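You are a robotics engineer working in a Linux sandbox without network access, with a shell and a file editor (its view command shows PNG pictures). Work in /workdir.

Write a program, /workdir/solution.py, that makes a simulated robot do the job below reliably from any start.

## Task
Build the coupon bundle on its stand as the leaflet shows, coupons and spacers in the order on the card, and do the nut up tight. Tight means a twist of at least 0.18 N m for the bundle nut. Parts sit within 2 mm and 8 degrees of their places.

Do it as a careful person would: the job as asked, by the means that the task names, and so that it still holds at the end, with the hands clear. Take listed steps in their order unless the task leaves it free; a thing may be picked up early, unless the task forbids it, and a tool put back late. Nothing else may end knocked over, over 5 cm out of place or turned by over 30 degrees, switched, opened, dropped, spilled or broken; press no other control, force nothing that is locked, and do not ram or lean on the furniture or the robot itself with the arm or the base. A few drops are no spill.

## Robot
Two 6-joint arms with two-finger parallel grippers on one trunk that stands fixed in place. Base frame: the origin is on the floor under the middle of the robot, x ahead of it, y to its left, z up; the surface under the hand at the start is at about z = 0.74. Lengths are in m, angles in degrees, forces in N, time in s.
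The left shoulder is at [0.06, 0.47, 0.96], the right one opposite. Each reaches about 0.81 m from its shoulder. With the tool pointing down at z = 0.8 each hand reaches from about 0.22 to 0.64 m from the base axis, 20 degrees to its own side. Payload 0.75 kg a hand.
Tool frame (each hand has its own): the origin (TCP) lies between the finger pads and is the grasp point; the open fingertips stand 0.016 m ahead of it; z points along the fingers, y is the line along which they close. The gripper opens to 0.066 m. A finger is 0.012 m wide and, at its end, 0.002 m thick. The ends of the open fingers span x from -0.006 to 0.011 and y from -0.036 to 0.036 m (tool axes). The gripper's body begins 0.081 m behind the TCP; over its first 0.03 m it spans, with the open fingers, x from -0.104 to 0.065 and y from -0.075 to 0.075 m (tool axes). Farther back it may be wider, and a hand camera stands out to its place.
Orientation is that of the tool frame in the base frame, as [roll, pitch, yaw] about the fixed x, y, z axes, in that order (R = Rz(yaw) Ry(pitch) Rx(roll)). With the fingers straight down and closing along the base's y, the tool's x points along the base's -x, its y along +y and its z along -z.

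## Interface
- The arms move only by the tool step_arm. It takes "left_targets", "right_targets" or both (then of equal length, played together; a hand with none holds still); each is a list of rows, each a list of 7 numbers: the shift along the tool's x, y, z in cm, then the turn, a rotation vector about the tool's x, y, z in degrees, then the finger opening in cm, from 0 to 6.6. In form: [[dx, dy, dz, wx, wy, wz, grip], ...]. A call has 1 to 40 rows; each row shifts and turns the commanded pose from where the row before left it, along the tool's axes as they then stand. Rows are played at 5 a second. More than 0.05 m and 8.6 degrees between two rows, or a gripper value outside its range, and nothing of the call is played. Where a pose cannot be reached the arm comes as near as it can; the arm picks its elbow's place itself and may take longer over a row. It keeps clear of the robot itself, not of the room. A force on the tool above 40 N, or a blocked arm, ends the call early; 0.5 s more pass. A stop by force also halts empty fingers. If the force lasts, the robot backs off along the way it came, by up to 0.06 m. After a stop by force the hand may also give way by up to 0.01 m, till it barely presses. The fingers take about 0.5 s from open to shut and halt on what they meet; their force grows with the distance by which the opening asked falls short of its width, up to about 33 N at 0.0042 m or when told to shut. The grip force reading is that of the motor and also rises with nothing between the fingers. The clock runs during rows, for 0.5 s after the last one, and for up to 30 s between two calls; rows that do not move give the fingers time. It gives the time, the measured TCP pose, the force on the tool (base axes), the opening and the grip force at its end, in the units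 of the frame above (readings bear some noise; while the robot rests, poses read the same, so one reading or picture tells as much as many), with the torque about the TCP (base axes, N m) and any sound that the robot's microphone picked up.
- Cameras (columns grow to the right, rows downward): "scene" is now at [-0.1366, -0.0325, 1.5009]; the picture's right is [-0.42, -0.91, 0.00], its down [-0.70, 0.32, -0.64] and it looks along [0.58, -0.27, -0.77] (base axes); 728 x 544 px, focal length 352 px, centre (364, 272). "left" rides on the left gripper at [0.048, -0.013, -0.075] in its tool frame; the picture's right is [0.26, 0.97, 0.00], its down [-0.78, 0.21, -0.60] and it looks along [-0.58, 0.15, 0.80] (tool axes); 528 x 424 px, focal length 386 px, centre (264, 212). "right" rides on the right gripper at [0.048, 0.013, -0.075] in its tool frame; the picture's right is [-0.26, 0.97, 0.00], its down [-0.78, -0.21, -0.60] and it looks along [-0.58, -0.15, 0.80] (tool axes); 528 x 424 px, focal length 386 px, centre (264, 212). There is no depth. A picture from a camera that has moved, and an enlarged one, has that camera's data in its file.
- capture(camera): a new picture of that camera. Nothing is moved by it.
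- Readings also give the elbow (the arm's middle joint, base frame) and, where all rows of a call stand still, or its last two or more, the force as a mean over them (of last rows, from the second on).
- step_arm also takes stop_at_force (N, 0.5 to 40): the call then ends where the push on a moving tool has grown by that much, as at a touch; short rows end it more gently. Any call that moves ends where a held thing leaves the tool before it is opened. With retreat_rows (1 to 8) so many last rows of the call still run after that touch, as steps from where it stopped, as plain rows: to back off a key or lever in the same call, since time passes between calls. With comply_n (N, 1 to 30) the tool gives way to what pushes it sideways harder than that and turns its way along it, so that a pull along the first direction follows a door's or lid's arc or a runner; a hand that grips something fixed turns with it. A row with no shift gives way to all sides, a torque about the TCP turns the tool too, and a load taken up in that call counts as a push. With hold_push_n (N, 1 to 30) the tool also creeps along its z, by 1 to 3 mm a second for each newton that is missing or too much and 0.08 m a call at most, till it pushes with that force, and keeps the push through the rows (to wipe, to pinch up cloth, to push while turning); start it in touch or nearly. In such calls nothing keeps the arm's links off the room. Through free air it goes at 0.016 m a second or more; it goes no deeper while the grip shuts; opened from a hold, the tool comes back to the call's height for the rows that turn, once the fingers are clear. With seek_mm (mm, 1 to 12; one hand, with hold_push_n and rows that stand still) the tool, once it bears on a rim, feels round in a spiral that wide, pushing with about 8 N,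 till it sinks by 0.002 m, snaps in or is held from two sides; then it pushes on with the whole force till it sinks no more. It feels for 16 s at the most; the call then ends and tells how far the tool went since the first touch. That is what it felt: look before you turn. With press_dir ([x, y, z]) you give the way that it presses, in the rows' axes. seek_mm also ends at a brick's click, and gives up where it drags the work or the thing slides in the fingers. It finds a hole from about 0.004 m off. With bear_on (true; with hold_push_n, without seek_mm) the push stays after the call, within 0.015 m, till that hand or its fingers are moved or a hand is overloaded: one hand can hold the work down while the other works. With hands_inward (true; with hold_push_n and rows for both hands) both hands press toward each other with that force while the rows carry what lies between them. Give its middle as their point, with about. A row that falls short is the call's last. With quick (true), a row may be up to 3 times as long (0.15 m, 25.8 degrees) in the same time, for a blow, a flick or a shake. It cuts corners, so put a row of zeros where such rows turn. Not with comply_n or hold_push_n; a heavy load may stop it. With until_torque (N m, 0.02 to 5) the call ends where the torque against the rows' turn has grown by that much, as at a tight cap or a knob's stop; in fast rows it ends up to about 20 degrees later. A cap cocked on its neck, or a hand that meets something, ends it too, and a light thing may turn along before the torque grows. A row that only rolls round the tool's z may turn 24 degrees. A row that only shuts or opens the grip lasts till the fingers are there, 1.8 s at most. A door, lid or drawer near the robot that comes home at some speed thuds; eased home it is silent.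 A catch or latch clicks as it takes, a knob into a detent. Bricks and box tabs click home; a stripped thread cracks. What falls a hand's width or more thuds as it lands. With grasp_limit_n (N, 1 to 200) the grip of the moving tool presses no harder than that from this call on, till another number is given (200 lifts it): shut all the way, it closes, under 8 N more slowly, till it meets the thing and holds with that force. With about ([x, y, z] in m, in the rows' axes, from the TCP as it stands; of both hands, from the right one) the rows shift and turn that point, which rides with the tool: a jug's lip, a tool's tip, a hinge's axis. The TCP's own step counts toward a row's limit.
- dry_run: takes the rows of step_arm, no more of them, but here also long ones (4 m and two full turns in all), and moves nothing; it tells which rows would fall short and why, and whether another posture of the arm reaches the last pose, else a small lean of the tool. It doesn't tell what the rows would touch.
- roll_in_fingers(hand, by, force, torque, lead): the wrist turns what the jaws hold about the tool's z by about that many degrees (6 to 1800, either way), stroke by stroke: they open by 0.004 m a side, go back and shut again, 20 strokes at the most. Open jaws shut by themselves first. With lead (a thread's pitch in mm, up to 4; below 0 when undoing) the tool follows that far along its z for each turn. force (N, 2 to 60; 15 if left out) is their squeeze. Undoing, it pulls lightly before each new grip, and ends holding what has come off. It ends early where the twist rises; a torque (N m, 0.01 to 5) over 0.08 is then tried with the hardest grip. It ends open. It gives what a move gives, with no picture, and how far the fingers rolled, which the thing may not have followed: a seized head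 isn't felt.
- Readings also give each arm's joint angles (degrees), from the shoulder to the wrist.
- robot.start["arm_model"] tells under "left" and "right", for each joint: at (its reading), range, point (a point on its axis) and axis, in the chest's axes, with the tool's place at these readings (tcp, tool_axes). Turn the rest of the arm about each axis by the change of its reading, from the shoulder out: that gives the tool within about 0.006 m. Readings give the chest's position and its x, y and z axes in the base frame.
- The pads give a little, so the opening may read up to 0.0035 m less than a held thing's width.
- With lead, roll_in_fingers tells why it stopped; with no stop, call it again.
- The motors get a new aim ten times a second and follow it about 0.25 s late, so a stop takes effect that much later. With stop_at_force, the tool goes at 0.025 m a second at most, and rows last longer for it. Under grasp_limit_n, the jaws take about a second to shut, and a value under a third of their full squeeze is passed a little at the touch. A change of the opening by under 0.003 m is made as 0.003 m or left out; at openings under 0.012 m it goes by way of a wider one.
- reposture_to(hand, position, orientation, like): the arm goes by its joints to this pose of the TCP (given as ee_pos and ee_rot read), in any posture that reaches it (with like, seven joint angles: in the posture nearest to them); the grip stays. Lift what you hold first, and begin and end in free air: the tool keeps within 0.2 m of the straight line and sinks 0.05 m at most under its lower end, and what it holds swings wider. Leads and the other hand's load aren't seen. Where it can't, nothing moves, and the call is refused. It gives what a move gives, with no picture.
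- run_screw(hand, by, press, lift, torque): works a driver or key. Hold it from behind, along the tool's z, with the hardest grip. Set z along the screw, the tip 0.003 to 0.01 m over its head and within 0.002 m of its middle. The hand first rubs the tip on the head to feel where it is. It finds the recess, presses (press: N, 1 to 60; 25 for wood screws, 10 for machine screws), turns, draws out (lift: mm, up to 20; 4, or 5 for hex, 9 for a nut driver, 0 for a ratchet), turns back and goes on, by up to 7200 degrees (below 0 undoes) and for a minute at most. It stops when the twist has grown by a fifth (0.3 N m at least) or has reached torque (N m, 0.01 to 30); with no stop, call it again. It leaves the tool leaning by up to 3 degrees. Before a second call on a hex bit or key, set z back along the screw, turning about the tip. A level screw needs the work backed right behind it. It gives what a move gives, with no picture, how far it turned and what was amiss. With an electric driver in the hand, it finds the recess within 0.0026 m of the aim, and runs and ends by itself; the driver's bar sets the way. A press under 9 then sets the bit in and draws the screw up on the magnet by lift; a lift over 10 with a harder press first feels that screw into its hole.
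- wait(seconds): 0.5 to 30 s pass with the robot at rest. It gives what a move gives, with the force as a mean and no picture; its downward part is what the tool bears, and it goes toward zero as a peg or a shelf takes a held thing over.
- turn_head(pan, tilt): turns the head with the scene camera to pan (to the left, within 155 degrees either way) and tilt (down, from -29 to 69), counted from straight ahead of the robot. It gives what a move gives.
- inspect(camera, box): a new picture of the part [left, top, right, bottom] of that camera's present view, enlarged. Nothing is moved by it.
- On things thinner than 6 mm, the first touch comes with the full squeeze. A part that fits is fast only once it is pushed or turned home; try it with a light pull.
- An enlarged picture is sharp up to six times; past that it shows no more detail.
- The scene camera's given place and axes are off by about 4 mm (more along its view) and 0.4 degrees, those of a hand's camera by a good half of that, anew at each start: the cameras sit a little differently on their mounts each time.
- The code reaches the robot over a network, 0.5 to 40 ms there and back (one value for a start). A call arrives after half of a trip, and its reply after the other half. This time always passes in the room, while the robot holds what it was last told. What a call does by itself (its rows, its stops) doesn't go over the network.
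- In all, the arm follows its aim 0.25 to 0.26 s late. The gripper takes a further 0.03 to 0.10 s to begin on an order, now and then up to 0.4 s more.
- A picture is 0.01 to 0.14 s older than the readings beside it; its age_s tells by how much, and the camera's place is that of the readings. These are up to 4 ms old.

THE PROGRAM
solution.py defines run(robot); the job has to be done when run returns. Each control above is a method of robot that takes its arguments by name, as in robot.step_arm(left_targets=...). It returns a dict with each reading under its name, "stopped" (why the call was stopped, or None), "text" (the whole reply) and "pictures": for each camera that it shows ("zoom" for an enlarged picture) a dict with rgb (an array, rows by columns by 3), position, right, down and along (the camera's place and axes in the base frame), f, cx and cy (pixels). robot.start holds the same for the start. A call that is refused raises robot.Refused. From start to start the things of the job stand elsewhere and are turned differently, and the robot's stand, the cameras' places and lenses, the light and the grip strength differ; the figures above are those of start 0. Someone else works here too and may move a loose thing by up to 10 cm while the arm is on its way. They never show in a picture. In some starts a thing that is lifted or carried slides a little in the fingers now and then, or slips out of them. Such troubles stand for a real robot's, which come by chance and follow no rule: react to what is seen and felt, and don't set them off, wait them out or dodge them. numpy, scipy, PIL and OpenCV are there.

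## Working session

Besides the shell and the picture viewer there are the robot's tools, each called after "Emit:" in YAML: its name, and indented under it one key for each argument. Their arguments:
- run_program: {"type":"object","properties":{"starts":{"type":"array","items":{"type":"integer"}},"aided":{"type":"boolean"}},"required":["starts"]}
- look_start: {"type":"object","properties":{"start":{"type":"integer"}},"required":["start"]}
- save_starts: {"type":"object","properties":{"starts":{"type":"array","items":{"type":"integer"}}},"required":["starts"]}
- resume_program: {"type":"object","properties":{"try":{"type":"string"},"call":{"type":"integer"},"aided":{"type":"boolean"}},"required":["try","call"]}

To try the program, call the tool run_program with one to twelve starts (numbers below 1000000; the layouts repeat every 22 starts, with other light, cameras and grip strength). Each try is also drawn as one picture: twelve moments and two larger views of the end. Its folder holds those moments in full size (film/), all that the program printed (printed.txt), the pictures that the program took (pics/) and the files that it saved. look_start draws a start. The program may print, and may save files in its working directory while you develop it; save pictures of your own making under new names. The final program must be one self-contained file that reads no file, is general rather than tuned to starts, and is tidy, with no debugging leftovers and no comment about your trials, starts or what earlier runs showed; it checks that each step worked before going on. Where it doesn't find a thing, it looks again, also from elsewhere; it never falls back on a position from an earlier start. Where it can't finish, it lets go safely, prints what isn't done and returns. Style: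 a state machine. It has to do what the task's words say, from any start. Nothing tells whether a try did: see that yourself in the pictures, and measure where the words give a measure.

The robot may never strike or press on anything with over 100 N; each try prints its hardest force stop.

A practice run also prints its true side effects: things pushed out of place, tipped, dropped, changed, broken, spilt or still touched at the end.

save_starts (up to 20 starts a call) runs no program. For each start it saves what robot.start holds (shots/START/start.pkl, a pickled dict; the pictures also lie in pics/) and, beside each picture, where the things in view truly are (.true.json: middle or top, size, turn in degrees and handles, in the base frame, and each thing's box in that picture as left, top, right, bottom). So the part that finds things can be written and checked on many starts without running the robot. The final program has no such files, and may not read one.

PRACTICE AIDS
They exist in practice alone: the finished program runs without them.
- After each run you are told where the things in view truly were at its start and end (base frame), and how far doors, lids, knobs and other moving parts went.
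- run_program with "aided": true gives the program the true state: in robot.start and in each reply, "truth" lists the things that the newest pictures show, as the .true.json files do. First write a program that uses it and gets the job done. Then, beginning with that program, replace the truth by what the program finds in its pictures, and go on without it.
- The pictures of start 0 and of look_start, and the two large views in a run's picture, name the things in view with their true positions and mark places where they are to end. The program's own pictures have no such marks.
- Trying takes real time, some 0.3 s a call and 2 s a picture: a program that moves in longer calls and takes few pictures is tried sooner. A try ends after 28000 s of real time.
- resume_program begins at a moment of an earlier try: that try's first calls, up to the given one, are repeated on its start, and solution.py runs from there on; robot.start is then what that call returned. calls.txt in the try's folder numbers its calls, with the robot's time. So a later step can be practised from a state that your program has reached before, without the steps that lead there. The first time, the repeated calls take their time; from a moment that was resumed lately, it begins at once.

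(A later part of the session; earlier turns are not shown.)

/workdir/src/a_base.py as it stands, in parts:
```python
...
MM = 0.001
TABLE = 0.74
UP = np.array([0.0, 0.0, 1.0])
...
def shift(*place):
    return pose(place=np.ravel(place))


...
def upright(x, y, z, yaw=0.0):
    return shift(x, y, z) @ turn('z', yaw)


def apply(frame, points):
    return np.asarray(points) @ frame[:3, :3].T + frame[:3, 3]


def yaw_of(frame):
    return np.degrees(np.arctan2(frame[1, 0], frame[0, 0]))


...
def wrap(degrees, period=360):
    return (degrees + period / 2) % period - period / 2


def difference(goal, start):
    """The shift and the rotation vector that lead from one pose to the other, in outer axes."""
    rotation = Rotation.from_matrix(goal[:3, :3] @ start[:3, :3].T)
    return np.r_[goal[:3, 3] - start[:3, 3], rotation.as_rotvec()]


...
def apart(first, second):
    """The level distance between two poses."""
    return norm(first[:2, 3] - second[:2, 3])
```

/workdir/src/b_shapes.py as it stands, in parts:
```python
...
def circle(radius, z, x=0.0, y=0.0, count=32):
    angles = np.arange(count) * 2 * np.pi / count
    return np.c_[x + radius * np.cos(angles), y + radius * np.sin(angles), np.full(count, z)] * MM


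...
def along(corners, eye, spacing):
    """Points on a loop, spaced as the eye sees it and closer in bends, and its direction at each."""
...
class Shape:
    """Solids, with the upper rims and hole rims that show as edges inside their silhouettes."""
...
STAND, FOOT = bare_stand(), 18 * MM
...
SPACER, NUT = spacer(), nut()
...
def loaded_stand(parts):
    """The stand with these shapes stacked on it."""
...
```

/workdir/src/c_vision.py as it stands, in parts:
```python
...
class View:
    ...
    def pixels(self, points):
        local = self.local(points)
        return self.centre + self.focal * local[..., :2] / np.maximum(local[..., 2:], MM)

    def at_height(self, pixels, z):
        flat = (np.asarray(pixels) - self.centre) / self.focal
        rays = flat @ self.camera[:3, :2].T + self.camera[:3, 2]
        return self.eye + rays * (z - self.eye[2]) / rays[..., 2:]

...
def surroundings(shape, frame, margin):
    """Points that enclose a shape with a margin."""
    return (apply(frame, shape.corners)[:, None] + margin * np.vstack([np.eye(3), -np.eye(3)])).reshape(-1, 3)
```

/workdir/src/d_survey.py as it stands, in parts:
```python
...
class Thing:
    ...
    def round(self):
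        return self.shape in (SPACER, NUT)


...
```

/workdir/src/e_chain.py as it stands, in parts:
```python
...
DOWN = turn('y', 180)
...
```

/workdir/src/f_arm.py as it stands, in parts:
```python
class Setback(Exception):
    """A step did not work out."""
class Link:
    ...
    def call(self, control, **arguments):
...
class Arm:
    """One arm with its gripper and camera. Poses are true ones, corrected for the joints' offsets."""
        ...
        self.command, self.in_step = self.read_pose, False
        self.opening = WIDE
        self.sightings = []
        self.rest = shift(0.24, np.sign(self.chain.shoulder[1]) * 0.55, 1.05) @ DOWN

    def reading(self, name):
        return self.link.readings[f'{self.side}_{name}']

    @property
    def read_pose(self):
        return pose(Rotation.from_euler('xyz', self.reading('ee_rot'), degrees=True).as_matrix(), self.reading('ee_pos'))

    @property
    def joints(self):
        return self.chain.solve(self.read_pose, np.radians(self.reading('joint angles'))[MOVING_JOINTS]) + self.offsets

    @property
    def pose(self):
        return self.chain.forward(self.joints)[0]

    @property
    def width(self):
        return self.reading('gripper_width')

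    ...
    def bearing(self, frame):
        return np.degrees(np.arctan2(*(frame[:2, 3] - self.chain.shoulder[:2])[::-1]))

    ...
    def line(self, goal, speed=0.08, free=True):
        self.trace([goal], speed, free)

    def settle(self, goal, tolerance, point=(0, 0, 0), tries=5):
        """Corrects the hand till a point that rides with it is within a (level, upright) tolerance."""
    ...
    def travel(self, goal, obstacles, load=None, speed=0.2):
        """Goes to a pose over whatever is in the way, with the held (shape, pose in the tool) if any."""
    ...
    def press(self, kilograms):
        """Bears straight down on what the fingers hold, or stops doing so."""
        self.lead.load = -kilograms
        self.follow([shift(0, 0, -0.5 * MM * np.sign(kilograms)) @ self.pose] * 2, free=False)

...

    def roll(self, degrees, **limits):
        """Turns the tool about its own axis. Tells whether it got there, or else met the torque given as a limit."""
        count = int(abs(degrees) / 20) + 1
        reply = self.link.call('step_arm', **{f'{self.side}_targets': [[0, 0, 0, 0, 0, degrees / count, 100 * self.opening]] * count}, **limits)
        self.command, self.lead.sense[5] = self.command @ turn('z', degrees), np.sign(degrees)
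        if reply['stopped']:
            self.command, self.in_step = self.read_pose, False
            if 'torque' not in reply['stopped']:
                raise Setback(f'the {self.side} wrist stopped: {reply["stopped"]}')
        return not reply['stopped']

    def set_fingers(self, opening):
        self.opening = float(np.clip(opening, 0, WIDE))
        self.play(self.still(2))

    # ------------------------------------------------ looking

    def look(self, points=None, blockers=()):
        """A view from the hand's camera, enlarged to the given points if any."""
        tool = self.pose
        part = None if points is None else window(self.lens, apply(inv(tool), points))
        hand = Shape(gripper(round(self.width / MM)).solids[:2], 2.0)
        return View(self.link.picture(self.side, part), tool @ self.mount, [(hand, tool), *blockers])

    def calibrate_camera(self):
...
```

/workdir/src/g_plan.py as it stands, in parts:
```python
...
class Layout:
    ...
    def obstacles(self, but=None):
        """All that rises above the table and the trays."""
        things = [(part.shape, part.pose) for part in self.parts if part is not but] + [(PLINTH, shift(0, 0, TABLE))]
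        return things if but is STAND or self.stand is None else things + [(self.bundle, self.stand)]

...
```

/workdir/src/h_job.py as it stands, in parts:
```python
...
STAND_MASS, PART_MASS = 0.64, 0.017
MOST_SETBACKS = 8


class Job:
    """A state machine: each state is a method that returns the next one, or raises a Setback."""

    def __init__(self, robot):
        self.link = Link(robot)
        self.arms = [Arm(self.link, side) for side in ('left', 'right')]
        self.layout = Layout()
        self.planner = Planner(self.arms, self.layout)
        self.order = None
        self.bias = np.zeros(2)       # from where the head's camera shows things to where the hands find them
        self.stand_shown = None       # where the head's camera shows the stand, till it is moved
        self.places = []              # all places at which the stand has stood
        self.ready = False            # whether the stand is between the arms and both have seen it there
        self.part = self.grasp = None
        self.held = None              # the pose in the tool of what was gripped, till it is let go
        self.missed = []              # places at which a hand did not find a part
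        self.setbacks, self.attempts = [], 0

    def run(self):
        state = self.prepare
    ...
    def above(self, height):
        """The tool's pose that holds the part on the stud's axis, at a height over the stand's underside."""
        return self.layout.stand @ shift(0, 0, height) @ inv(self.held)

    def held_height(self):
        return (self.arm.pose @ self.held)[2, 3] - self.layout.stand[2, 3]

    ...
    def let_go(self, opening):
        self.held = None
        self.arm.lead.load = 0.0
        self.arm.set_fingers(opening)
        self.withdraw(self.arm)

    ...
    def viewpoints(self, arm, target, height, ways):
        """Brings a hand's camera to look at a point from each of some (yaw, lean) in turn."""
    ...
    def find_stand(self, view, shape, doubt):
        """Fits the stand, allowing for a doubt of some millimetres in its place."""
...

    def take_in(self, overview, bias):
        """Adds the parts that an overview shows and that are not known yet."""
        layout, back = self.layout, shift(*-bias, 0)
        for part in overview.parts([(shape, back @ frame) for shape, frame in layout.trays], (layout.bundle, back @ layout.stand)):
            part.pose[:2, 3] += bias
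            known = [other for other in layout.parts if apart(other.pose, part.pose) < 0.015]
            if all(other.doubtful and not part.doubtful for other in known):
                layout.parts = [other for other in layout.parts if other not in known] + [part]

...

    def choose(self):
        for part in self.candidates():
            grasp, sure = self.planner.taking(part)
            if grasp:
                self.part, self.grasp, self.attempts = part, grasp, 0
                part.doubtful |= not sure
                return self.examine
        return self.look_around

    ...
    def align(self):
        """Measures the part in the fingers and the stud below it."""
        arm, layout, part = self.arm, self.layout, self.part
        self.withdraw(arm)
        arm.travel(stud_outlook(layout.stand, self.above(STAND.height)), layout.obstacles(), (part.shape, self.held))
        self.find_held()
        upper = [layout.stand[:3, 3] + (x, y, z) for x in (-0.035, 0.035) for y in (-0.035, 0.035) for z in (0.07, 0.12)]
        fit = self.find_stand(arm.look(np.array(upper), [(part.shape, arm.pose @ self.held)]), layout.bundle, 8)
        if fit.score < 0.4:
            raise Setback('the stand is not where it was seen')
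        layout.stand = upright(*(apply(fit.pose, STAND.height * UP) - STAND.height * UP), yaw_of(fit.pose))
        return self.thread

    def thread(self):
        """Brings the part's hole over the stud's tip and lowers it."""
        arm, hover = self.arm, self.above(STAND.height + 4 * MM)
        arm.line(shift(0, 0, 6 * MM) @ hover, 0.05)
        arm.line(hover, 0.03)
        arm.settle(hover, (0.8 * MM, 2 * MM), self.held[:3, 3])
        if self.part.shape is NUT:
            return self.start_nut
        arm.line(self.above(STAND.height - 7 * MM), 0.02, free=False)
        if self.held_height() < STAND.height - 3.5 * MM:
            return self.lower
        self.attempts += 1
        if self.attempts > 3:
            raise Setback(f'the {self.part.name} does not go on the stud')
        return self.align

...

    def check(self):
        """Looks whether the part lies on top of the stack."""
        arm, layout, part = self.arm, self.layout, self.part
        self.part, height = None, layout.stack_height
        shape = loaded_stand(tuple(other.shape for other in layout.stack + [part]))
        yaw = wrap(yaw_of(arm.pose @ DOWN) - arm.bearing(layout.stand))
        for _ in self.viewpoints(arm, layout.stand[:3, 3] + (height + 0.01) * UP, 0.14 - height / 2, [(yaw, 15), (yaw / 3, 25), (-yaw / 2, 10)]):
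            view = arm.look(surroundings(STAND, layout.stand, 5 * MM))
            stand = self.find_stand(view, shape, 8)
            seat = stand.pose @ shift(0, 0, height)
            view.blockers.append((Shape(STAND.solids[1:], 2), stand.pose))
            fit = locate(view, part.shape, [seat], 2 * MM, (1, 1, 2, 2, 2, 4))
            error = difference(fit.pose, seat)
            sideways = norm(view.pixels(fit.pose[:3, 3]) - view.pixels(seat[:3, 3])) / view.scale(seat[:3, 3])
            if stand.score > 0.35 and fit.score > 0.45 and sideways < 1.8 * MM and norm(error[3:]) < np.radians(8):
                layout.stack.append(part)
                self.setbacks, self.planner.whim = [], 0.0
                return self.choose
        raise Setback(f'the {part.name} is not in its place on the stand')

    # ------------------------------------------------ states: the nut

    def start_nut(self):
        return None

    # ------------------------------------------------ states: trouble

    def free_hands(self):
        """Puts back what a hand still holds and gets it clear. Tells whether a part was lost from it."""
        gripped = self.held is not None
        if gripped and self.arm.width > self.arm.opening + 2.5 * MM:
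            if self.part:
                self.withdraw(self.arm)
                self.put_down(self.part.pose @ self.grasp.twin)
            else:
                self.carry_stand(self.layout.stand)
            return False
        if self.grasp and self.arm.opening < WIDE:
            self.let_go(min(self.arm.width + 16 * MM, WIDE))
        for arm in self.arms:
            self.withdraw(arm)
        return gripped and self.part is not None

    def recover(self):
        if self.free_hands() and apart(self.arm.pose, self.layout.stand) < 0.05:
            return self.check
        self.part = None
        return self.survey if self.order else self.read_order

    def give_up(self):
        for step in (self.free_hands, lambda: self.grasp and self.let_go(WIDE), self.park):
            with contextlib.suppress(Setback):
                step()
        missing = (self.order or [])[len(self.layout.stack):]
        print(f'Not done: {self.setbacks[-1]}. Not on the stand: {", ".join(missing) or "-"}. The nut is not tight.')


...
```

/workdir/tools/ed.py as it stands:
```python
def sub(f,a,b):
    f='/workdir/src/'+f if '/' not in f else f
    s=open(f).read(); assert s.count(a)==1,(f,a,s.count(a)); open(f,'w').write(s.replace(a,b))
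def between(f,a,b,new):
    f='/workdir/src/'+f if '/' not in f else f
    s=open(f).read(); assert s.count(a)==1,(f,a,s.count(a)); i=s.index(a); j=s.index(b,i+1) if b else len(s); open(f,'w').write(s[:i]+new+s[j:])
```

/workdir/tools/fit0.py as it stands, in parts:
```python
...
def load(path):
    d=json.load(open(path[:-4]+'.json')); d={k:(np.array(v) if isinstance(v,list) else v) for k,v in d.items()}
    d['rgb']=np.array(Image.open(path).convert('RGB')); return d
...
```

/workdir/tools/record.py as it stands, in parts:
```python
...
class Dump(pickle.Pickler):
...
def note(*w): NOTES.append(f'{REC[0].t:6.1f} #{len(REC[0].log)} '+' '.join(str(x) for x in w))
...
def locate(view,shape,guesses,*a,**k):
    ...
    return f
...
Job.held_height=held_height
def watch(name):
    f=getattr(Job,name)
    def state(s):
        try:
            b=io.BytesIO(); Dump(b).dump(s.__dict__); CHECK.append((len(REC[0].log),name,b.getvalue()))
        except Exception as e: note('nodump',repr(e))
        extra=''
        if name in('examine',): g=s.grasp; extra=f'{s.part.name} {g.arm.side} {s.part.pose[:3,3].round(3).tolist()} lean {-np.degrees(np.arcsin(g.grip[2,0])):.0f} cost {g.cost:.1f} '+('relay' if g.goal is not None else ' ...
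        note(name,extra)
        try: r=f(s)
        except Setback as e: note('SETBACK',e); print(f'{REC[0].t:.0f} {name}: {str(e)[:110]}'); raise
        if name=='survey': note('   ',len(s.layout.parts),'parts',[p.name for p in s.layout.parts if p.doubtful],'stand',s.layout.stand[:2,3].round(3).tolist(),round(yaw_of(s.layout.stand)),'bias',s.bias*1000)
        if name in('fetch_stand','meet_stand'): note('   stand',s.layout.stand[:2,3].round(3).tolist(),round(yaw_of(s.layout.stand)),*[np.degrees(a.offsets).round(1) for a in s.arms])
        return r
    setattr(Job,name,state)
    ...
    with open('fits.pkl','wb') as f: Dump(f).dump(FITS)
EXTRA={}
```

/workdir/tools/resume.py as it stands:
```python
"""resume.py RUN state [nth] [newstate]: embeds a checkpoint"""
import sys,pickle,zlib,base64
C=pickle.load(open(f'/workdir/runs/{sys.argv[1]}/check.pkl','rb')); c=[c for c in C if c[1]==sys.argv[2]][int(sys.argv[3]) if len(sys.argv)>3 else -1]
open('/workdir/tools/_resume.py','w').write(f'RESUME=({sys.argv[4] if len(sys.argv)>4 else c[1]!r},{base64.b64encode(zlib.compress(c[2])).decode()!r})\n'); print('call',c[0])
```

```bash
cd /workdir && tail -12 runs/022_start7/notes.txt; python3 - <<'E'
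import pickle
start,log=pickle.load(open('/workdir/runs/022_start7/rec.pkl','rb'))
for i,(n,k,r) in enumerate(log):
    if i>66 and n=='step_arm' and 'right_targets' in k: print(i,r['time'],len(k['right_targets']),[round(x,2) for x in k['right_targets'][0]],r['right_ee_pos'],r['right_ee_rot'],r['right_contact_force'],r['right_moment'],r['right_gripper_width'],r['right_grasp_force'],(r['stopped'] or '')[:70])
E
```

```text
 763.1 #83    fingers right 0 24.0
 771.9 #90    fingers right 0 18.4
 775.8 #97 nodump PicklingError("Can't pickle <class '<run_path>.Job'>: import of module '<run_path>' failed")
 775.8 #97 recover 
 778.7 #99 nodump PicklingError("Can't pickle <class '<run_path>.Job'>: import of module '<run_path>' failed")
 778.7 #99 check 
 783.5 #102    fit find_stand<check bundle 0.58 1026 [-0.1  0.7  0.8 -0.  -0.3  1.4]
 783.5 #102    fit check<state NUT 0.78 186 [-0.2  0.4 -0.3 -0.2  0.3 -2.8]
 783.5 #102 nodump PicklingError("Can't pickle <class '<run_path>.Job'>: import of module '<run_path>' failed")
 783.5 #102 choose 
 783.5 #102 nodump PicklingError("Can't pickle <class '<run_path>.Job'>: import of module '<run_path>' failed")
 783.5 #102 look_around 
69 747.3 2 [0.7, 0.24, -1.08, 0.87, 1.28, 0.96, 3.6] [0.2922, -0.0005, 0.8646] [179.1, 0.1, 33.8] [-1.0, 0.3, -1.4] [0.02, 0.01, 0.04] 0.0359 0.0 
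70 748.4 2 [0.0, 0.0, 0.0, 0.0, 0.0, 0.0, 0.0] [0.2929, -0.0003, 0.8646] [179.2, 0.0, 33.7] [0.4, 0.2, -0.7] [-0.03, 0.03, -0.01] 0.0235 32.8 
71 749.6 3 [-0.57, 0.39, 2.2, -1.28, -2.24, -0.18, 0.0] [0.2932, -0.0002, 0.8645] [179.2, 0.0, 33.7] [-0.8, -0.9, 9.6] [-0.19, -0.07, -0.06] 0.0232 33.2 
72 753.1 15 [0, 0, 0, 0, 0, 19.97, 0.0] [0.293, 0.0004, 0.8636] [179.8, 0.6, 95.1] [-1.6, 0.7, 7.6] [0.02, -0.09, 0.05] 0.0232 32.7 
74 754.2 3 [0.41, 0.23, -1.39, -0.7, 1.6, -0.35, 0.0] [0.2929, 0.0004, 0.8636] [179.9, 0.5, 94.8] [1.6, 1.1, 1.4] [-0.1, 0.06, 0.05] 0.0232 33.3 
75 755.4 2 [0.0, 0.0, 0.0, 0.0, 0.0, 0.0, 3.6] [0.2931, 0.0005, 0.8637] [180.0, 0.4, 94.7] [-0.5, 0.9, -0.4] [0.02, -0.02, 0.0] 0.0362 0.1 
76 758.9 15 [0, 0, 0, 0, 0, -19.94, 3.6] [0.2943, -0.0001, 0.8642] [179.3, 0.0, 32.9] [0.6, -0.8, -0.9] [0.0, 0.0, -0.04] 0.0362 0.0 
79 760.1 2 [-0.62, -0.33, 0.65, -0.84, -0.57, 0.53, 3.6] [0.2909, -0.0008, 0.861] [179.2, 0.3, 32.8] [1.3, 1.5, 0.3] [-0.02, 0.01, 0.04] 0.0362 0.1 
80 761.0 2 [0.49, 0.26, 0.1, 0.04, 0.16, -0.15, 3.6] [0.2913, 0.0003, 0.8626] [179.3, 0.2, 32.8] [-1.9, -2.5, 0.0] [0.05, 0.0, -0.01] 0.0362 0.0 
81 761.9 2 [0.1, 0.17, -0.14, 0.02, 0.12, 0.18, 3.6] [0.2932, 0.0011, 0.8632] [179.1, -0.2, 33.0] [-0.2, -0.6, 0.6] [-0.02, 0.04, 0.01] 0.0362 0.1 
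82 763.1 2 [0.0, 0.0, 0.0, 0.0, 0.0, 0.0, 0.0] [0.2936, 0.0, 0.8633] [179.0, -0.2, 32.9] [-0.5, 0.0, 0.8] [0.03, -0.09, -0.02] 0.024 33.0 
83 764.2 3 [-0.45, 0.35, 1.76, -1.22, -1.61, -0.01, 0.0] [0.294, 0.0005, 0.8631] [179.0, -0.3, 33.0] [-1.4, -1.2, 13.7] [0.04, 0.09, 0.03] 0.0238 33.2 
84 766.3 15 [0, 0, 0, 0, 0, 19.91, 0.0] [0.2922, -0.0018, 0.8623] [-179.7, -1.5, -85.3] [-1.3, 0.0, 0.8] [-0.05, 0.03, -0.22] 0.0232 32.3 stopped in row 7 (right hand): the torque grew by the amount asked; th
86 767.4 3 [-0.24, -0.49, -0.66, 0.63, -0.91, 0.8, 0.0] [0.2924, -0.0018, 0.8624] [-179.7, -1.5, -85.1] [-2.1, -2.3, -3.6] [-0.05, 0.01, -0.04] 0.0232 33.7 
87 769.0 2 [0.0, 0.0, 0.0, 0.0, 0.0, 0.0, 3.6] [0.2925, -0.0018, 0.8624] [-179.7, -1.5, -85.1] [-0.8, 0.2, -0.7] [-0.02, 0.0, 0.0] 0.0362 0.1 
88 770.7 6 [0, 0, 0, 0, 0, -19.88, 3.6] [0.2949, 0.0013, 0.8646] [178.8, -0.4, 33.4] [0.6, 0.9, -0.3] [0.01, 0.0, -0.01] 0.0362 0.0 
89 771.9 2 [0.0, 0.0, 0.0, 0.0, 0.0, 0.0, 0.0] [0.2973, 0.0024, 0.8665] [179.2, -0.7, 33.6] [0.9, 1.8, 0.0] [0.1, -0.03, -0.06] 0.0184 32.5 
90 773.0 3 [-0.9, 0.74, 4.53, -2.43, -4.15, -0.34, 0.0] [0.3012, 0.0065, 0.8626] [179.5, -1.4, 34.2] [0.8, 2.7, 21.6] [0.08, 0.08, -0.08] 0.0167 32.6 
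92 773.7 1 [0, 0, 0, 0, 0, 5.0, 0.0] [0.302, 0.0062, 0.8622] [179.5, -1.4, 30.5] [1.9, 3.4, 21.8] [0.07, 0.02, 0.3] 0.017 33.1 
94 774.5 1 [0, 0, 0, 0, 0, 5.0, 0.0] [0.3028, 0.006, 0.8625] [179.5, -1.4, 25.6] [1.8, 3.2, 25.7] [-0.09, 0.01, 0.28] 0.017 32.7 
96 775.8 1 [0, 0, 0, 0, 0, 5.0, 0.0] [0.307, 0.0071, 0.8612] [-179.7, -1.9, 19.4] [0.5, 1.2, 0.9] [-0.01, 0.0, 0.0] 0.0 24.2 stopped in row 1 (right hand): the held thing left the tool; the comma
97 777.0 2 [0.0, 0.0, 0.0, 0.0, 0.0, 0.0, 1.6] [0.307, 0.0071, 0.8612] [-179.7, -1.9, 19.4] [1.2, 0.6, 0.3] [-0.03, -0.01, 0.0] 0.0159 0.0 
98 778.7 6 [0.93, -0.4, -2.82, 2.08, 2.3, 0.81, 1.6] [0.3093, 0.0105, 0.9077] [-178.6, -3.1, 19.2] [0.4, -0.1, -1.5] [0.02, 0.02, 0.01] 0.0159 0.1 
100 783.5 17 [0.01, 0.22, -0.9, 1.19, 0.04, 2.61, 6.6] [0.3281, -0.103, 0.9388] [179.7, 24.3, -71.2] [1.0, 1.3, -0.6] [0.0, 0.02, 0.04] 0.0656 0.0 
```

```bash
cd /workdir && python3 - <<'E'
exec(open('/workdir/tools/ed.py').read())
sub('f_arm.py','''    def roll(self, degrees, **limits):
        """Turns the tool about its own axis. Tells whether it got there, or else met the torque given as a limit."""
        count = int(abs(degrees) / 20) + 1
''','''    def roll(self, degrees, speed=110, **limits):
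        """Turns the tool about its own axis. Tells whether it got there, or else met the torque given as a limit."""
        count = int(5 * abs(degrees) / speed) + 1
''')
sub('h_job.py','''MOST_SETBACKS = 8
''','''MOST_SETBACKS = 8
THREAD_START, PITCH = 107 * MM, 1 * MM   # the height at which the nut meets the thread, and its advance in a turn
STROKE, NUT_OPENING = 300, 36 * MM
SNUG, TIGHT = 0.15, 0.4                  # N m; the wrist's reading includes its own friction
''')
sub('h_job.py','''        self.missed = []              # places at which a hand did not find a part
''','''        self.missed = []              # places at which a hand did not find a part
        self.nut_height = None        # how high the nut is, once it is on the stud
        self.tight = False
''')
between('h_job.py','    def take_in(self','    def take_in(self'[:0]+'        """Adds the parts','''    def find_on_stud(self, shape, heights):
        """The height at which a part is on the stud, looked for near some heights, or None."""
        arm, layout = self.arm, self.layout
        yaw = wrap(yaw_of(arm.pose @ DOWN) - arm.bearing(layout.stand)).clip(-100, 100)
        target, ways = layout.stand[:3, 3] + (heights[0] + 0.01) * UP, [(yaw, 15), (yaw / 3, 25), (-yaw / 2, 10)]
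        for _ in self.viewpoints(arm, target, 0.14 - heights[0] / 2, ways):
            view = arm.look(surroundings(STAND, layout.stand, 8 * MM))
            stand = self.find_stand(view, loaded_stand(layout.shapes + (shape,)), 8)
            view.blockers.append((Shape(STAND.solids[1:], 2), stand.pose))
            fit = locate(view, shape, [stand.pose @ shift(0, 0, height) for height in heights], 2 * MM, (1, 1, 2, 2, 2, 4))
            eye, found = apply(inv(stand.pose), view.eye), inv(stand.pose) @ fit.pose
            ray = found[:3, 3] - eye
            nearest = eye - ray * (eye[:2] @ ray[:2]) / (ray[:2] @ ray[:2])
            if stand.score > 0.35 and fit.score > 0.45 and norm(nearest[:2]) < 1.8 * MM and norm(difference(found, np.eye(4))[3:]) < np.radians(8):
                return nearest[2]
        return None

    def take_in(self, overview, bias):
''')
between('h_job.py','        upper = [layout.stand','    def thread(self)','''        for doubt in (8, 20):
            upper = [layout.stand[:3, 3] + (x, y, z) for x, y in circle(40 + doubt, 0, count=8)[:, :2] for z in (0.07, 0.12)]
            fit = self.find_stand(arm.look(np.array(upper), [(part.shape, arm.pose @ self.held)]), layout.bundle, doubt)
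            if fit.score > 0.45:
                layout.stand = upright(*(apply(fit.pose, STAND.height * UP) - STAND.height * UP), yaw_of(fit.pose))
                return self.thread
        raise Setback('the stand is not where it was seen')

''')
sub('h_job.py','''        if self.part.shape is NUT:
            return self.start_nut
        arm.line(self.above(STAND.height - 7 * MM), 0.02, free=False)
        if self.held_height() < STAND.height - 3.5 * MM:
            return self.lower
''','''        arm.line(self.above(STAND.height - 7 * MM), 0.02, free=False)
        if self.held_height() < STAND.height - 3.5 * MM:
            return self.start_nut if self.part.shape is NUT else self.lower
''')
between('h_job.py','    def check(self):','    # ------------------------------------------------ states: trouble','''    def check(self):
        """Looks whether the part lies on top of the stack."""
        layout, part, self.part = self.layout, self.part, None
        height = self.find_on_stud(part.shape, [layout.stack_height])
        if height is None or abs(height - layout.stack_height) > 3 * MM:
            raise Setback(f'the {part.name} is not in its place on the stand')
        layout.stack.append(part)
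        self.setbacks, self.planner.whim = [], 0.0
        return self.choose

    # ------------------------------------------------ states: the nut

    def start_nut(self):
        """Lowers the nut till it rests on the thread."""
        self.arm.line(self.above(THREAD_START - MM), 0.015, free=False)
        self.part = self.held = None
        self.nut_height, self.attempts = THREAD_START, 0
        return self.run_down

    def run_down(self):
        """One stroke of the wrist. A light push keeps the stand from turning along."""
        arm = self.arm
        self.grip_nut(-STROKE / 2)
        arm.press(0.6)
        runs_free = arm.roll(STROKE, 60, until_torque=SNUG)
        arm.press(0)
        self.nut_height = max(self.nut_height - PITCH * STROKE / 360, self.layout.stack_height)
        self.attempts += 1
        if self.attempts > 13:
            raise Setback('the nut does not come down')
        return self.run_down if runs_free else self.tighten

    def tighten(self):
        """Turns the nut on in small steps, bearing down hard enough for the table to hold the stand."""
        arm = self.arm
        self.grip_nut(-60)
        arm.press(1.8)
        twists = [0.0]
        while not self.tight and len(twists) < 30:
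            arm.roll(4)
            twists.append(arm.reading('moment')[2])
            self.tight = min(twists[-2:]) > TIGHT
        arm.press(0)
        if not self.tight:
            return self.run_down
        self.let_go(NUT_OPENING)
        return self.check_nut

    def check_nut(self):
        """Looks how far down the stud the nut is, and goes back to it unless it is seated and tight."""
        layout, seat = self.layout, self.layout.stack_height
        height = self.nut_height = self.find_on_stud(NUT, np.arange(seat, THREAD_START + 2 * MM, 2 * MM))
        if height is None:
            self.part, self.tight = None, False
            raise Setback('the nut is not on the stud')
        if self.tight and height < seat + 2.5 * MM:
            return self.park
        self.tight, self.attempts = False, 0
        tool = self.nut_tool(self.arm.bearing(layout.stand))
        self.arm.travel(shift(0, 0, 0.03) @ tool, layout.obstacles())
        self.arm.line(tool, 0.04)
        return self.run_down

''')
sub('h_job.py','''    # ------------------------------------------------ looking
''','''    def nut_tool(self, yaw):
        """The tool's pose round the nut on the stud, with the fingertips clear of the guide rods."""
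        return upright(*self.layout.stand[:2, 3], TABLE + self.nut_height + 6 * MM, yaw) @ DOWN @ shift(0, 0, -16 * MM)

    def grip_nut(self, wrist_angle):
        """Takes a fresh hold of the nut on the stud, with the wrist turned back to an angle."""
        arm, stand = self.arm, self.layout.stand
        arm.set_fingers(NUT_OPENING)
        arm.roll(wrist_angle - arm.wrist_angle)
        nut = stand @ shift(0, 0, self.nut_height)
        view = arm.look(surroundings(NUT, nut, 9 * MM))
        fit = locate(view, NUT, [nut], 8 * MM, (5, 5, 0.5, 1, 1, 1))
        if fit.score < 0.4:
            raise Setback('the nut is not between the fingers')
        top = apply(fit.pose, NUT.height * UP)
        self.layout.stand = upright(*view.at_height(view.pixels(top), TABLE + self.nut_height + NUT.height)[:2], stand[2, 3], yaw_of(stand))
        arm.settle(self.nut_tool(yaw_of(arm.pose @ DOWN)), (1.2 * MM, 1.5 * MM))
        arm.set_fingers(0)
        if not 22 * MM < arm.width < 27 * MM:
            raise Setback('the nut was missed')

    # ------------------------------------------------ looking
''')
sub('h_job.py','''        if self.free_hands() and apart(self.arm.pose, self.layout.stand) < 0.05:
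            return self.check
        self.part = None
''','''        if self.free_hands() and apart(self.arm.pose, self.layout.stand) < 0.05:
            return self.check_nut if self.part.shape is NUT else self.check
        self.part = None
''')
sub('h_job.py','''        gripped = self.held is not None
''','''        gripped = self.held is not None
        if self.grasp and self.arm.lead.load < 0:
            self.arm.press(0)
''')
sub('h_job.py','''    def choose(self):
''','''    def choose(self):
        if self.nut_height is not None:
            return self.check_nut
''')
sub('h_job.py',"print(f'Not done: {self.setbacks[-1]}. Not on the stand: {\", \".join(missing) or \"-\"}. The nut is not tight.')","print(f'Not done: {self.setbacks[-1]}. Not on the stand: {\", \".join(missing) or \"-\"}. The nut is not known to be tight.')")
sub('g_plan.py','''    @property
    def bundle(self):
        return loaded_stand(tuple(part.shape for part in self.stack))
''','''    @property
    def shapes(self):
        return tuple(part.shape for part in self.stack)

    @property
    def bundle(self):
        return loaded_stand(self.shapes)
''')
sub('/workdir/tools/record.py',"EXTRA={}","EXTRA=dict(nut_height=None,tight=False)")
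sub('/workdir/tools/record.py',"Dump(b).dump(s.__dict__)","Dump(b).dump({k:v for k,v in s.__dict__.items() if k!='prepare'})")
sub('/workdir/tools/record.py',"def watch(name):","""_roll=Arm.roll
def roll(s,d,*a,**k):
    ok=_roll(s,d,*a,**k)
    if s.opening==0: note('   roll',round(d),ok,'j6',s.wrist_angle,'F',s.reading('contact_force'),'Mz',s.reading('moment')[2],'w',s.width)
    return ok
Arm.roll=roll
def watch(name):""")
E
cat > tools/exp.py <<'E'
def tell(s,tag):
    a=s.arm; r=s.link.readings
    T={t['name']:t for t in s.link.call('capture',camera='scene').get('truth',[])}
    print(tag,a.reading('contact_force')[2],a.reading('moment')[2],round(a.width*1000,1),round(a.wrist_angle),*[round(T[k]['yaw']) for k in('bundle nut','coupon stand') if k in T],*[l for l in r['text'].split('\n') if not l.startswith(('left','right','time','chest','head','truth'))],end=' | ')
def tighten(s):
    a=s.arm; s.grip_nut(-60); a.press(2.5); tell(s,'')
    for k in range(30):
        a.roll(4); tell(s,'')
    a.press(0)
Job.tighten=tighten; watch('tighten')
E
python3 tools/resume.py 019_start7 start_nut; python3 tools/build.py record _resume exp
```

```text
call 422
1809 lines
```

Emit:
resume_program:
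  try: "019_start7"
  call: 422
  aided: true

```text
start 7: the program ran to its end; ended at 1298 s after 435 calls; force stops 4, the hardest at 41 N; side effects: none; picture: runs/023_start7/film.png
truly, at the start (base frame, m): coupon stand middle [0.335, 0.129, 0.798], turned -30.0 degrees; end plate middle [0.616, 0.242, 0.756], turned 10.0 degrees; plastic spacer middle [0.396, -0.171, 0.744], turned 21.0 degrees; copper coupon middle [0.53, 0.271, 0.756], turned 11.0 degrees; brass spacer middle [0.435, -0.091, 0.744], turned -150.0 degrees; bronze coupon middle [0.592, 0.372, 0.756], turned 13.0 degrees; brass spacer middle [0.458, 0.148, 0.744], turned 63.0 degrees; brass coupon middle [0.521, 0.314, 0.756], turned 10.0 degrees; plastic spacer middle [0.553, 0.025, 0.744], turned 46.0 degrees; blued steel coupon middle [0.608, 0.286, 0.756], turned 12.0 degrees; steel spacer middle [0.445, -0.261, 0.744], turned 156.0 degrees; cast iron coupon middle [0.538, 0.227, 0.756], turned 9.0 degrees; steel spacer middle [0.589, -0.05, 0.744], turned 170.0 degrees; aluminium coupon middle [0.6, 0.329, 0.756], turned 11.0 degrees; end plate middle [0.513, 0.357, 0.756], turned 12.0 degrees; bundle nut middle [0.397, -0.232, 0.747], turned -70.0 degrees
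truly, at the end (base frame, m): coupon stand middle [0.283, 0.008, 0.798], turned -77.0 degrees; end plate middle [0.283, 0.009, 0.76], turned 102.0 degrees; copper coupon middle [0.283, 0.008, 0.772], turned 102.0 degrees; bronze coupon middle [0.283, 0.008, 0.783], turned 102.0 degrees; brass coupon middle [0.283, 0.008, 0.794], turned 103.0 degrees; blued steel coupon middle [0.283, 0.008, 0.805], turned 103.0 degrees; cast iron coupon middle [0.283, 0.008, 0.816], turned 102.0 degrees; aluminium coupon middle [0.283, 0.008, 0.827], turned 101.0 degrees; end plate middle [0.282, 0.008, 0.839], turned 100.0 degrees; bundle nut middle [0.283, 0.008, 0.848], turned 75.0 degrees
tighten: the right wrist stopped: stopped in row 1 (right hand): the force on the tool passed its limit at 40 N (the re
966 run_down: the nut is not between the fingers
 39.1 -0.07 24.8 -60 173 -76 stops so far: 3, the hardest at 41 N |  35.8 0.16 24.8 -57 170 -76 stops so far: 3, the hardest at 41 N |  32.8 0.18 24.8 -53 166 -76 stops so far: 3, the hardest at 41 N |  34.1 0.22 24.8 -49 162 -76 stops so far: 3, the hardest at 41 N |  33.2 0.17 24.8 -45 158 -76 stops so far: 3, the hardest at 41 N |  33.7 0.14 24.8 -41 154 -76 stops so far: 3, the hardest at 41 N |  30.8 0.13 24.8 -37 150 -76 stops so far: 3, the hardest at 41 N |  33.7 0.2 24.8 -33 146 -76 stops so far: 3, the hardest at 41 N |  38.0 0.16 24.8 -29 142 -76 stops so far: 3, the hardest at 41 N |  33.6 0.19 24.8 -25 138 -76 stops so far: 3, the hardest at 41 N |  36.3 0.2 24.8 -21 134 -76 stops so far: 3, the hardest at 41 N |  40.0 0.24 24.8 -17 130 -76 stops so far: 3, the hardest at 41 N |  34.6 0.22 24.8 -13 126 -76 stops so far: 3, the hardest at 41 N |  38.2 0.23 24.8 -9 122 -76 stops so far: 3, the hardest at 41 N |  37.4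 0.19 24.8 -5 118 -76 stops so far: 3, the hardest at 41 N |  32.0 0.23 24.8 -1 114 -76 stops so far: 3, the hardest at 41 N |  37.7 0.27 24.8 3 110 -76 stops so far: 3, the hardest at 41 N |  35.6 0.34 24.8 7 106 -76 stops so far: 3, the hardest at 41 N |  35.2 0.34 24.8 10 103 -76 stops so far: 3, the hardest at 41 N |  37.9 0.33 24.8 15 98 -76 stops so far: 3, the hardest at 41 N |  39.3 0.32 24.8 19 95 -76 stops so far: 3, the hardest at 41 N |  32.1 0.37 24.8 23 90 -76 stops so far: 3, the hardest at 41 N |  35.4 0.35 24.8 27 87 -77 stops so far: 3, the hardest at 41 N |  39.7 0.42 24.8 30 83 -77 stops so far: 3, the hardest at 41 N |  34.5 0.43 24.8 34 79 -77 stops so far: 3, the hardest at 41 N | 1073 tighten: the right wrist stopped: stopped in row 1 (right hand): the force on the tool passed its limit at 41 N (the re
1128 fetch_stand: the left arm stopped: stopped in row 4 (left hand): the held thing left the tool; the commanded pose is now th
1176 fetch_stand: the stud was missed
1226 fetch_stand: the stud was missed
1287 fetch_stand: the left arm stopped: stopped in row 5 (left hand): the held thing left the tool; the commanded pose is now th
Not done: the left arm stopped: stopped in row 5 (left hand): the held thing left the tool; the commanded pose is now the measured one. Not on the stand: -. The nut is not known to be tight.
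stack 15 cpu 175 wall 2027
```

```bash
cd /workdir && sed -e 's/stops so far: [0-9], the hardest at [0-9]* N//g' runs/023_start7/printed.txt | cut -c1-1300 | head -14; grep -v -E "settle|fingers|nodump" runs/023_start7/notes.txt | cut -c1-140 | grep -v "sight_stand" | head -150
```

```text
796 tighten: the right arm stopped: stopped in row 4 (right hand): the force on the tool passed its limit at 40 N (the read
 36.1 0.04 24.8 -61 -143 -90  |  36.7 0.21 24.8 -58 -146 -90  |  38.3 0.24 24.8 -54 -150 -90  |  37.1 0.25 24.8 -50 -154 -90  |  37.0 0.26 24.8 -46 -158 -90  |  36.8 0.23 24.8 -42 -162 -90  |  35.9 0.24 24.8 -38 -166 -90  |  36.7 0.24 24.8 -34 -170 -90  |  37.6 0.21 24.8 -30 -174 -90  |  37.0 0.14 24.8 -26 -178 -90  |  36.5 0.11 24.8 -22 178 -90  |  37.2 0.24 24.8 -18 174 -90  |  37.2 0.4 25.1 -14 170 -90  |  35.1 0.63 25.1 -11 167 -90  |  33.7 0.58 25.9 -7 162 -90  |  38.5 0.84 26.7 -3 162 -90  | 851 tighten: the right wrist stopped: stopped in row 1 (right hand): the force on the tool passed its limit at 41 N (the re
 37.3 -0.06 23.2 -61 147 -102  | 935 tighten: the right wrist stopped: stopped in row 1 (right hand): the force on the tool passed its limit at 40 N (the re
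966 run_down: the nut is not between the fingers
 39.1 -0.07 24.8 -60 173 -76  |  35.8 0.16 24.8 -57 170 -76  |  32.8 0.18 24.8 -53 166 -76  |  34.1 0.22 24.8 -49 162 -76  |  33.2 0.17 24.8 -45 158 -76  |  33.7 0.14 24.8 -41 154 -76  |  30.8 0.13 24.8 -37 150 -76  |  33.7 0.2 24.8 -33 146 -76  |  38.0 0.16 24.8 -29 142 -76  |  33.6 0.19 24.8 -25 138 -76  |  36.3 0.2 24.8 -21 134 -76  |  40.0 0.24 24.8 -17 130 -76  |  34.6 0.22 24.8 -13 126 -76  |  38.2 0.23 24.8 -9 122 -76  |  37.4 0.19 24.8 -5 118 -76  |  32.0 0.23 24.8 -1 114 -76  |  37.7 0.27 24.8 3 110 -76  |  35.6 0.34 24.8 7 106 -76  |  35.2 0.34 24.8 10 103 -76  |  37.9 0.33 24.8 15 98 -76  |  39.3 0.32 24.8 19 95 -76  |  32.1 0.37 24.8 23 90 -76  |  35.4 0.35 24.8 27 87 -77  |  39.7 0.42 24.8 30 83 -77  |  34.5 0.43 24.8 34 79 -77  | 1073 tighten: the right wrist stopped: stopped in row 1 (right hand): the force on the tool passed its limit at 41 N (the re
1128 fetch_stand: the left arm stopped: stopped in row 4 (left hand): the held thing left the tool; the commanded pose is now th
1176 fetch_stand: the stud was missed
1226 fetch_stand: the stud was missed
1287 fetch_stand: the left arm stopped: stopped in row 5 (left hand): the held thing left the tool; the commanded pose is now th
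Not done: the left arm stopped: stopped in row 5 (left hand): the held thing left the tool; the commanded pose is now the measured one. Not on the stand: -. The nut is not known to be tight.
stack 15 cpu 175 wall 2027
 660.0 #0 start_nut 
 662.1 #1 run_down 
 665.8 #4    fit grip_nut<run_down NUT 0.68 251 [-0.1  0.5 -0.4  0.1 -0.2  0.3]
 674.9 #8    roll 300 True j6 152.4 F [0.0, -0.4, 2.3] Mz 0.03 w 0.0246
 676.0 #9 run_down 
 680.5 #12    fit grip_nut<run_down NUT 0.64 246 [-0.1  0.2 -0.2  0.4 -0.1  0.1]
 691.5 #18    roll 300 True j6 150.3 F [-0.4, -3.5, 13.4] Mz 0.02 w 0.0232
 692.6 #19 run_down 
 697.5 #22    fit grip_nut<run_down NUT 0.66 247 [ 0.4  0.3 -0.4  0.3 -0.3 -0.7]
 706.6 #26    roll 300 True j6 149.9 F [0.0, -1.0, 4.4] Mz 0.06 w 0.0243
 707.8 #27 run_down 
 712.0 #30    fit grip_nut<run_down NUT 0.63 245 [-0.2  0.2 -0.3  0.1 -0.3 -0.1]
 720.2 #33    roll 300 True j6 149.8 F [-0.6, -0.1, 10.5] Mz 0.05 w 0.0246
 721.4 #34 run_down 
 725.8 #37    fit grip_nut<run_down NUT 0.66 244 [ 0.1 -0.2 -0.3 -0.1 -0.5 -0.2]
 736.0 #42    roll 300 True j6 151.0 F [-0.9, -4.2, 13.3] Mz 0.07 w 0.023
 737.1 #43 run_down 
 742.0 #46    fit grip_nut<run_down NUT 0.67 244 [-0.2  0.5 -0.4  0.2 -0.2 -0.2]
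 754.8 #54    roll 300 True j6 150.2 F [0.4, -0.1, 6.4] Mz 0.07 w 0.0246
 755.9 #55 run_down 
 760.5 #58    fit grip_nut<run_down NUT 0.68 246 [ 0.  -0.2 -0.3  0.2 -0.3 -0.5]
 771.5 #64    roll 300 True j6 149.5 F [-0.2, 0.8, 6.2] Mz 0.1 w 0.0246
 772.6 #65 run_down 
 777.0 #68    fit grip_nut<run_down NUT 0.62 244 [ 0.4  0.   0.1 -0.5 -0.4 -0.4]
 785.2 #74    roll 300 False j6 -41.8 F [0.6, 0.5, 1.5] Mz -0.21 w 0.0232
 786.3 #75 tighten 
 788.4 #78    fit grip_nut<tighten NUT 0.66 246 [ 0.4  0.5  0.4 -0.1 -0.1  0.4]
 796.0 #85 SETBACK the right arm stopped: stopped in row 4 (right hand): the force on the tool passed its limit at 40 N (the readings are fr
 796.0 #85 recover 
 798.5 #87 survey 
 805.5 #99     0 parts [] stand [0.292, 0.005] -90 bias [-0.08  3.82]
 805.5 #99 choose 
 805.5 #99 check_nut 
 814.3 #101    fit find_stand<find_on_stud bundle 0.63 1259 [ 0.1  0.3  0.  -0.2  0.4  0.1]
 814.3 #101    fit find_on_stud<check_nut NUT 0.8 235 [-0.3  0.   0.2 -0.   0.1  0.6]
 821.3 #103 run_down 
 824.4 #106    fit grip_nut<run_down NUT 0.66 244 [-0.1  1.   0.6  0.1 -0.2  0.1]
 828.9 #110    roll 300 False j6 -129.8 F [0.2, 0.2, 1.1] Mz -0.24 w 0.023
 830.0 #111 tighten 
 832.5 #114    fit grip_nut<tighten NUT 0.66 243 [ 1.2  0.5  0.7 -0.2 -0.4  0.7]
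 839.6 #122    roll 4 True j6 -57.9 F [-1.9, -4.4, 36.7] Mz 0.21 w 0.0248
 840.4 #124    roll 4 True j6 -53.7 F [-2.1, -4.1, 38.3] Mz 0.24 w 0.0248
 841.2 #126    roll 4 True j6 -49.9 F [-2.0, -4.9, 37.1] Mz 0.25 w 0.0248
 841.9 #128    roll 4 True j6 -45.7 F [-1.3, -4.8, 37.0] Mz 0.26 w 0.0248
 842.7 #130    roll 4 True j6 -41.8 F [-2.3, -5.7, 36.8] Mz 0.23 w 0.0248
 843.4 #132    roll 4 True j6 -37.8 F [-3.1, -5.8, 35.9] Mz 0.24 w 0.0248
 844.2 #134    roll 4 True j6 -33.7 F [-1.5, -5.4, 36.7] Mz 0.24 w 0.0248
 845.0 #136    roll 4 True j6 -29.7 F [-2.3, -4.8, 37.6] Mz 0.21 w 0.0248
 845.7 #138    roll 4 True j6 -25.8 F [-2.1, -5.5, 37.0] Mz 0.14 w 0.0248
 846.5 #140    roll 4 True j6 -21.7 F [-1.4, -4.5, 36.5] Mz 0.11 w 0.0248
 847.2 #142    roll 4 True j6 -17.9 F [-1.6, -4.2, 37.2] Mz 0.24 w 0.0248
 848.0 #144    roll 4 True j6 -14.3 F [-0.7, -2.5, 37.2] Mz 0.4 w 0.0251
 848.8 #146    roll 4 True j6 -10.7 F [-1.8, -4.0, 35.1] Mz 0.63 w 0.0251
 849.5 #148    roll 4 True j6 -6.7 F [-1.4, -4.8, 33.7] Mz 0.58 w 0.0259
 850.3 #150    roll 4 True j6 -2.7 F [-0.5, -4.5, 38.5] Mz 0.84 w 0.0267
 851.3 #152 SETBACK the right wrist stopped: stopped in row 1 (right hand): the force on the tool passed its limit at 41 N (the readings are
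 851.3 #152 recover 
 855.3 #155 survey 
 861.1 #167     0 parts [] stand [0.294, 0.002] -100 bias [-0.08  3.82]
 861.1 #167 fetch_stand 
 861.1 #167    stand [0.294, 0.002] -100 [ 0.   0.1 -0.  -0.2  0.8 -0.7] [ 0.   0.  -0.1  0.7 -0.4 -0.9]
 861.1 #167 meet_stand 
 901.5 #176    stand [0.294, 0.004] -100 [-0.1  0.   0.1 -0.2  0.8 -0.5] [-0.   0.  -0.1  0.8 -0.4 -1.1]
 901.5 #176 choose 
 901.5 #176 check_nut 
 908.1 #178    fit find_stand<find_on_stud bundle 0.54 1312 [ 0.8 -0.1  0.6 -0.  -0.3 -0. ]
 908.1 #178    fit find_on_stud<check_nut NUT 0.75 211 [ 0.  -0.4  0.5 -0.3  0.7  2.2]
 915.6 #180 run_down 
 918.8 #183    fit grip_nut<run_down NUT 0.67 244 [ 0.1 -0.4  0.6  0.2 -0.   0.1]
 923.0 #187    roll 300 False j6 -147.5 F [0.1, -0.4, 1.1] Mz -0.26 w 0.0232
 924.2 #188 tighten 
 926.6 #191    fit grip_nut<tighten NUT 0.68 241 [-0.3  0.3  0.7 -0.1 -0.3 -0.1]
 934.9 #200 SETBACK the right wrist stopped: stopped in row 1 (right hand): the force on the tool passed its limit at 40 N (the readings are
 934.9 #200 recover 
 939.7 #203 survey 
 946.3 #215     0 parts [] stand [0.293, 0.004] -100 bias [-1.23  5.47]
 946.3 #215 choose 
 946.3 #215 check_nut 
 955.6 #217    fit find_stand<find_on_stud bundle 0.58 1243 [ 0.8 -2.1  0.  -0.2  0.5 -2.3]
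 955.6 #217    fit find_on_stud<check_nut NUT 0.8 219 [-0.6  0.   0.5 -0.2  0.2  1.9]
 963.0 #219 run_down 
 966.1 #222    fit grip_nut<run_down NUT 0.18 235 [-2.3  3.2 -0.5 -0.1  0.  -0.1]
 966.1 #222 recover 
 970.1 #224 survey 
 978.4 #235     0 parts [] stand [0.28, 0.012] -85 bias [-1.23  5.47]
 978.4 #235 fetch_stand 
 978.4 #235    stand [0.28, 0.012] -85 [-0.1  0.   0.1 -0.2  0.8 -0.5] [-0.   0.  -0.1  0.8 -0.4 -1.1]
 978.4 #235 meet_stand 
1018.3 #244    stand [0.281, 0.012] -84 [-0.1 -0.   0.2 -0.2  0.7 -0.4] [-0.  -0.  -0.1  0.8 -0.5 -1.1]
1018.3 #244 choose 
1018.3 #244 check_nut 
1024.8 #246    fit find_stand<find_on_stud bundle 0.55 1231 [ 0.6 -0.2  0.5  0.  -0.3  0.1]
1024.8 #246    fit find_on_stud<check_nut NUT 0.72 210 [-0.1 -0.3  0.3 -0.1  0.4  2.8]
1031.9 #248 run_down 
1035.0 #251    fit grip_nut<run_down NUT 0.68 244 [ 0.2 -0.4  0.7  0.4 -0.3 -0.7]
1042.0 #258    roll 300 False j6 -145.1 F [0.1, 1.9, -0.3] Mz -0.29 w 0.0246
1043.2 #259 tighten 
1045.6 #262    fit grip_nut<tighten NUT 0.69 243 [ 0.9  0.   0.6  0.  -0.1  0.4]
1053.7 #271    roll 4 True j6 -57.1 F [-0.6, -1.0, 35.8] Mz 0.16 w 0.0248
1054.5 #273    roll 4 True j6 -52.9 F [-1.1, -0.9, 32.8] Mz 0.18 w 0.0248
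1055.2 #275    roll 4 True j6 -49.1 F [-1.4, -2.1, 34.1] Mz 0.22 w 0.0248
1056.0 #277    roll 4 True j6 -44.9 F [-1.5, -0.8, 33.2] Mz 0.17 w 0.0248
1056.8 #279    roll 4 True j6 -40.9 F [-0.3, -1.1, 33.7] Mz 0.14 w 0.0248
1057.6 #281    roll 4 True j6 -37.0 F [-0.6, -1.3, 30.8] Mz 0.13 w 0.0248
1058.4 #283    roll 4 True j6 -32.7 F [-1.3, -0.6, 33.7] Mz 0.2 w 0.0248
1059.2 #285    roll 4 True j6 -28.9 F [-1.5, -1.6, 38.0] Mz 0.16 w 0.0248
1059.9 #287    roll 4 True j6 -24.9 F [-2.1, -2.1, 33.6] Mz 0.19 w 0.0248
1060.7 #289    roll 4 True j6 -21.0 F [-1.0, -1.6, 36.3] Mz 0.2 w 0.0248
1061.4 #291    roll 4 True j6 -17.3 F [-0.6, -0.8, 40.0] Mz 0.24 w 0.0248
1062.3 #293    roll 4 True j6 -13.1 F [-0.8, -2.2, 34.6] Mz 0.22 w 0.0248
1063.0 #295    roll 4 True j6 -8.9 F [-0.4, -0.9, 38.2] Mz 0.23 w 0.0248
1063.8 #297    roll 4 True j6 -5.1 F [-1.5, -1.7, 37.4] Mz 0.19 w 0.0248
1064.5 #299    roll 4 True j6 -0.9 F [-2.6, -1.7, 32.0] Mz 0.23 w 0.0248
1065.3 #301    roll 4 True j6 2.8 F [-1.3, -2.6, 37.7] Mz 0.27 w 0.0248
1066.0 #303    roll 4 True j6 6.7 F [-2.0, -1.1, 35.6] Mz 0.34 w 0.0248
1066.8 #305    roll 4 True j6 10.5 F [-2.0, -2.6, 35.2] Mz 0.34 w 0.0248
1067.6 #307    roll 4 True j6 14.8 F [-0.5, -0.2, 37.9] Mz 0.33 w 0.0248
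1068.3 #309    roll 4 True j6 18.6 F [-0.7, -1.6, 39.3] Mz 0.32 w 0.0248
1069.1 #311    roll 4 True j6 22.8 F [-2.8, -2.9, 32.1] Mz 0.37 w 0.0248
1069.8 #313    roll 4 True j6 26.6 F [-0.7, -1.3, 35.4] Mz 0.35 w 0.0248
1070.6 #315    roll 4 True j6 30.2 F [-0.6, -0.8, 39.7] Mz 0.42 w 0.0248
1071.4 #317    roll 4 True j6 34.4 F [-1.8, -2.6, 34.5] Mz 0.43 w 0.0248
1072.6 #319 SETBACK the right wrist stopped: stopped in row 1 (right hand): the force on the tool passed its limit at 41 N (the readings are
1072.6 #319 recover 
1076.6 #322 survey 
1082.3 #334     0 parts [] stand [0.282, 0.011] -77 bias [0.03 5.27]
1082.3 #334 fetch_stand 
1128.3 #350 SETBACK the left arm stopped: stopped in row 4 (left hand): the held thing left the tool; the commanded pose is now the measured
1128.3 #350 recover 
1131.3 #353 survey 
1136.9 #365     0 parts [] stand [0.282, 0.011] -77 bias [0.18 4.76]
1136.9 #365 fetch_stand 
1175.8 #375 SETBACK the stud was missed
1175.8 #375 recover 
1178.7 #377 survey 
1183.9 #388     0 parts [] stand [0.282, 0.011] -77 bias [0.72 4.68]
1183.9 #388 fetch_stand 
1225.9 #398 SETBACK the stud was missed
1225.9 #398 recover 
1229.7 #401 survey 
1234.7 #412     0 parts [] stand [0.282, 0.011] -77 bias [0.59 4.54]
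1234.7 #412 fetch_stand 
1286.6 #428 SETBACK the left arm stopped: stopped in row 5 (left hand): the held thing left the tool; the commanded pose is now the measured
1286.6 #428 give_up 
```

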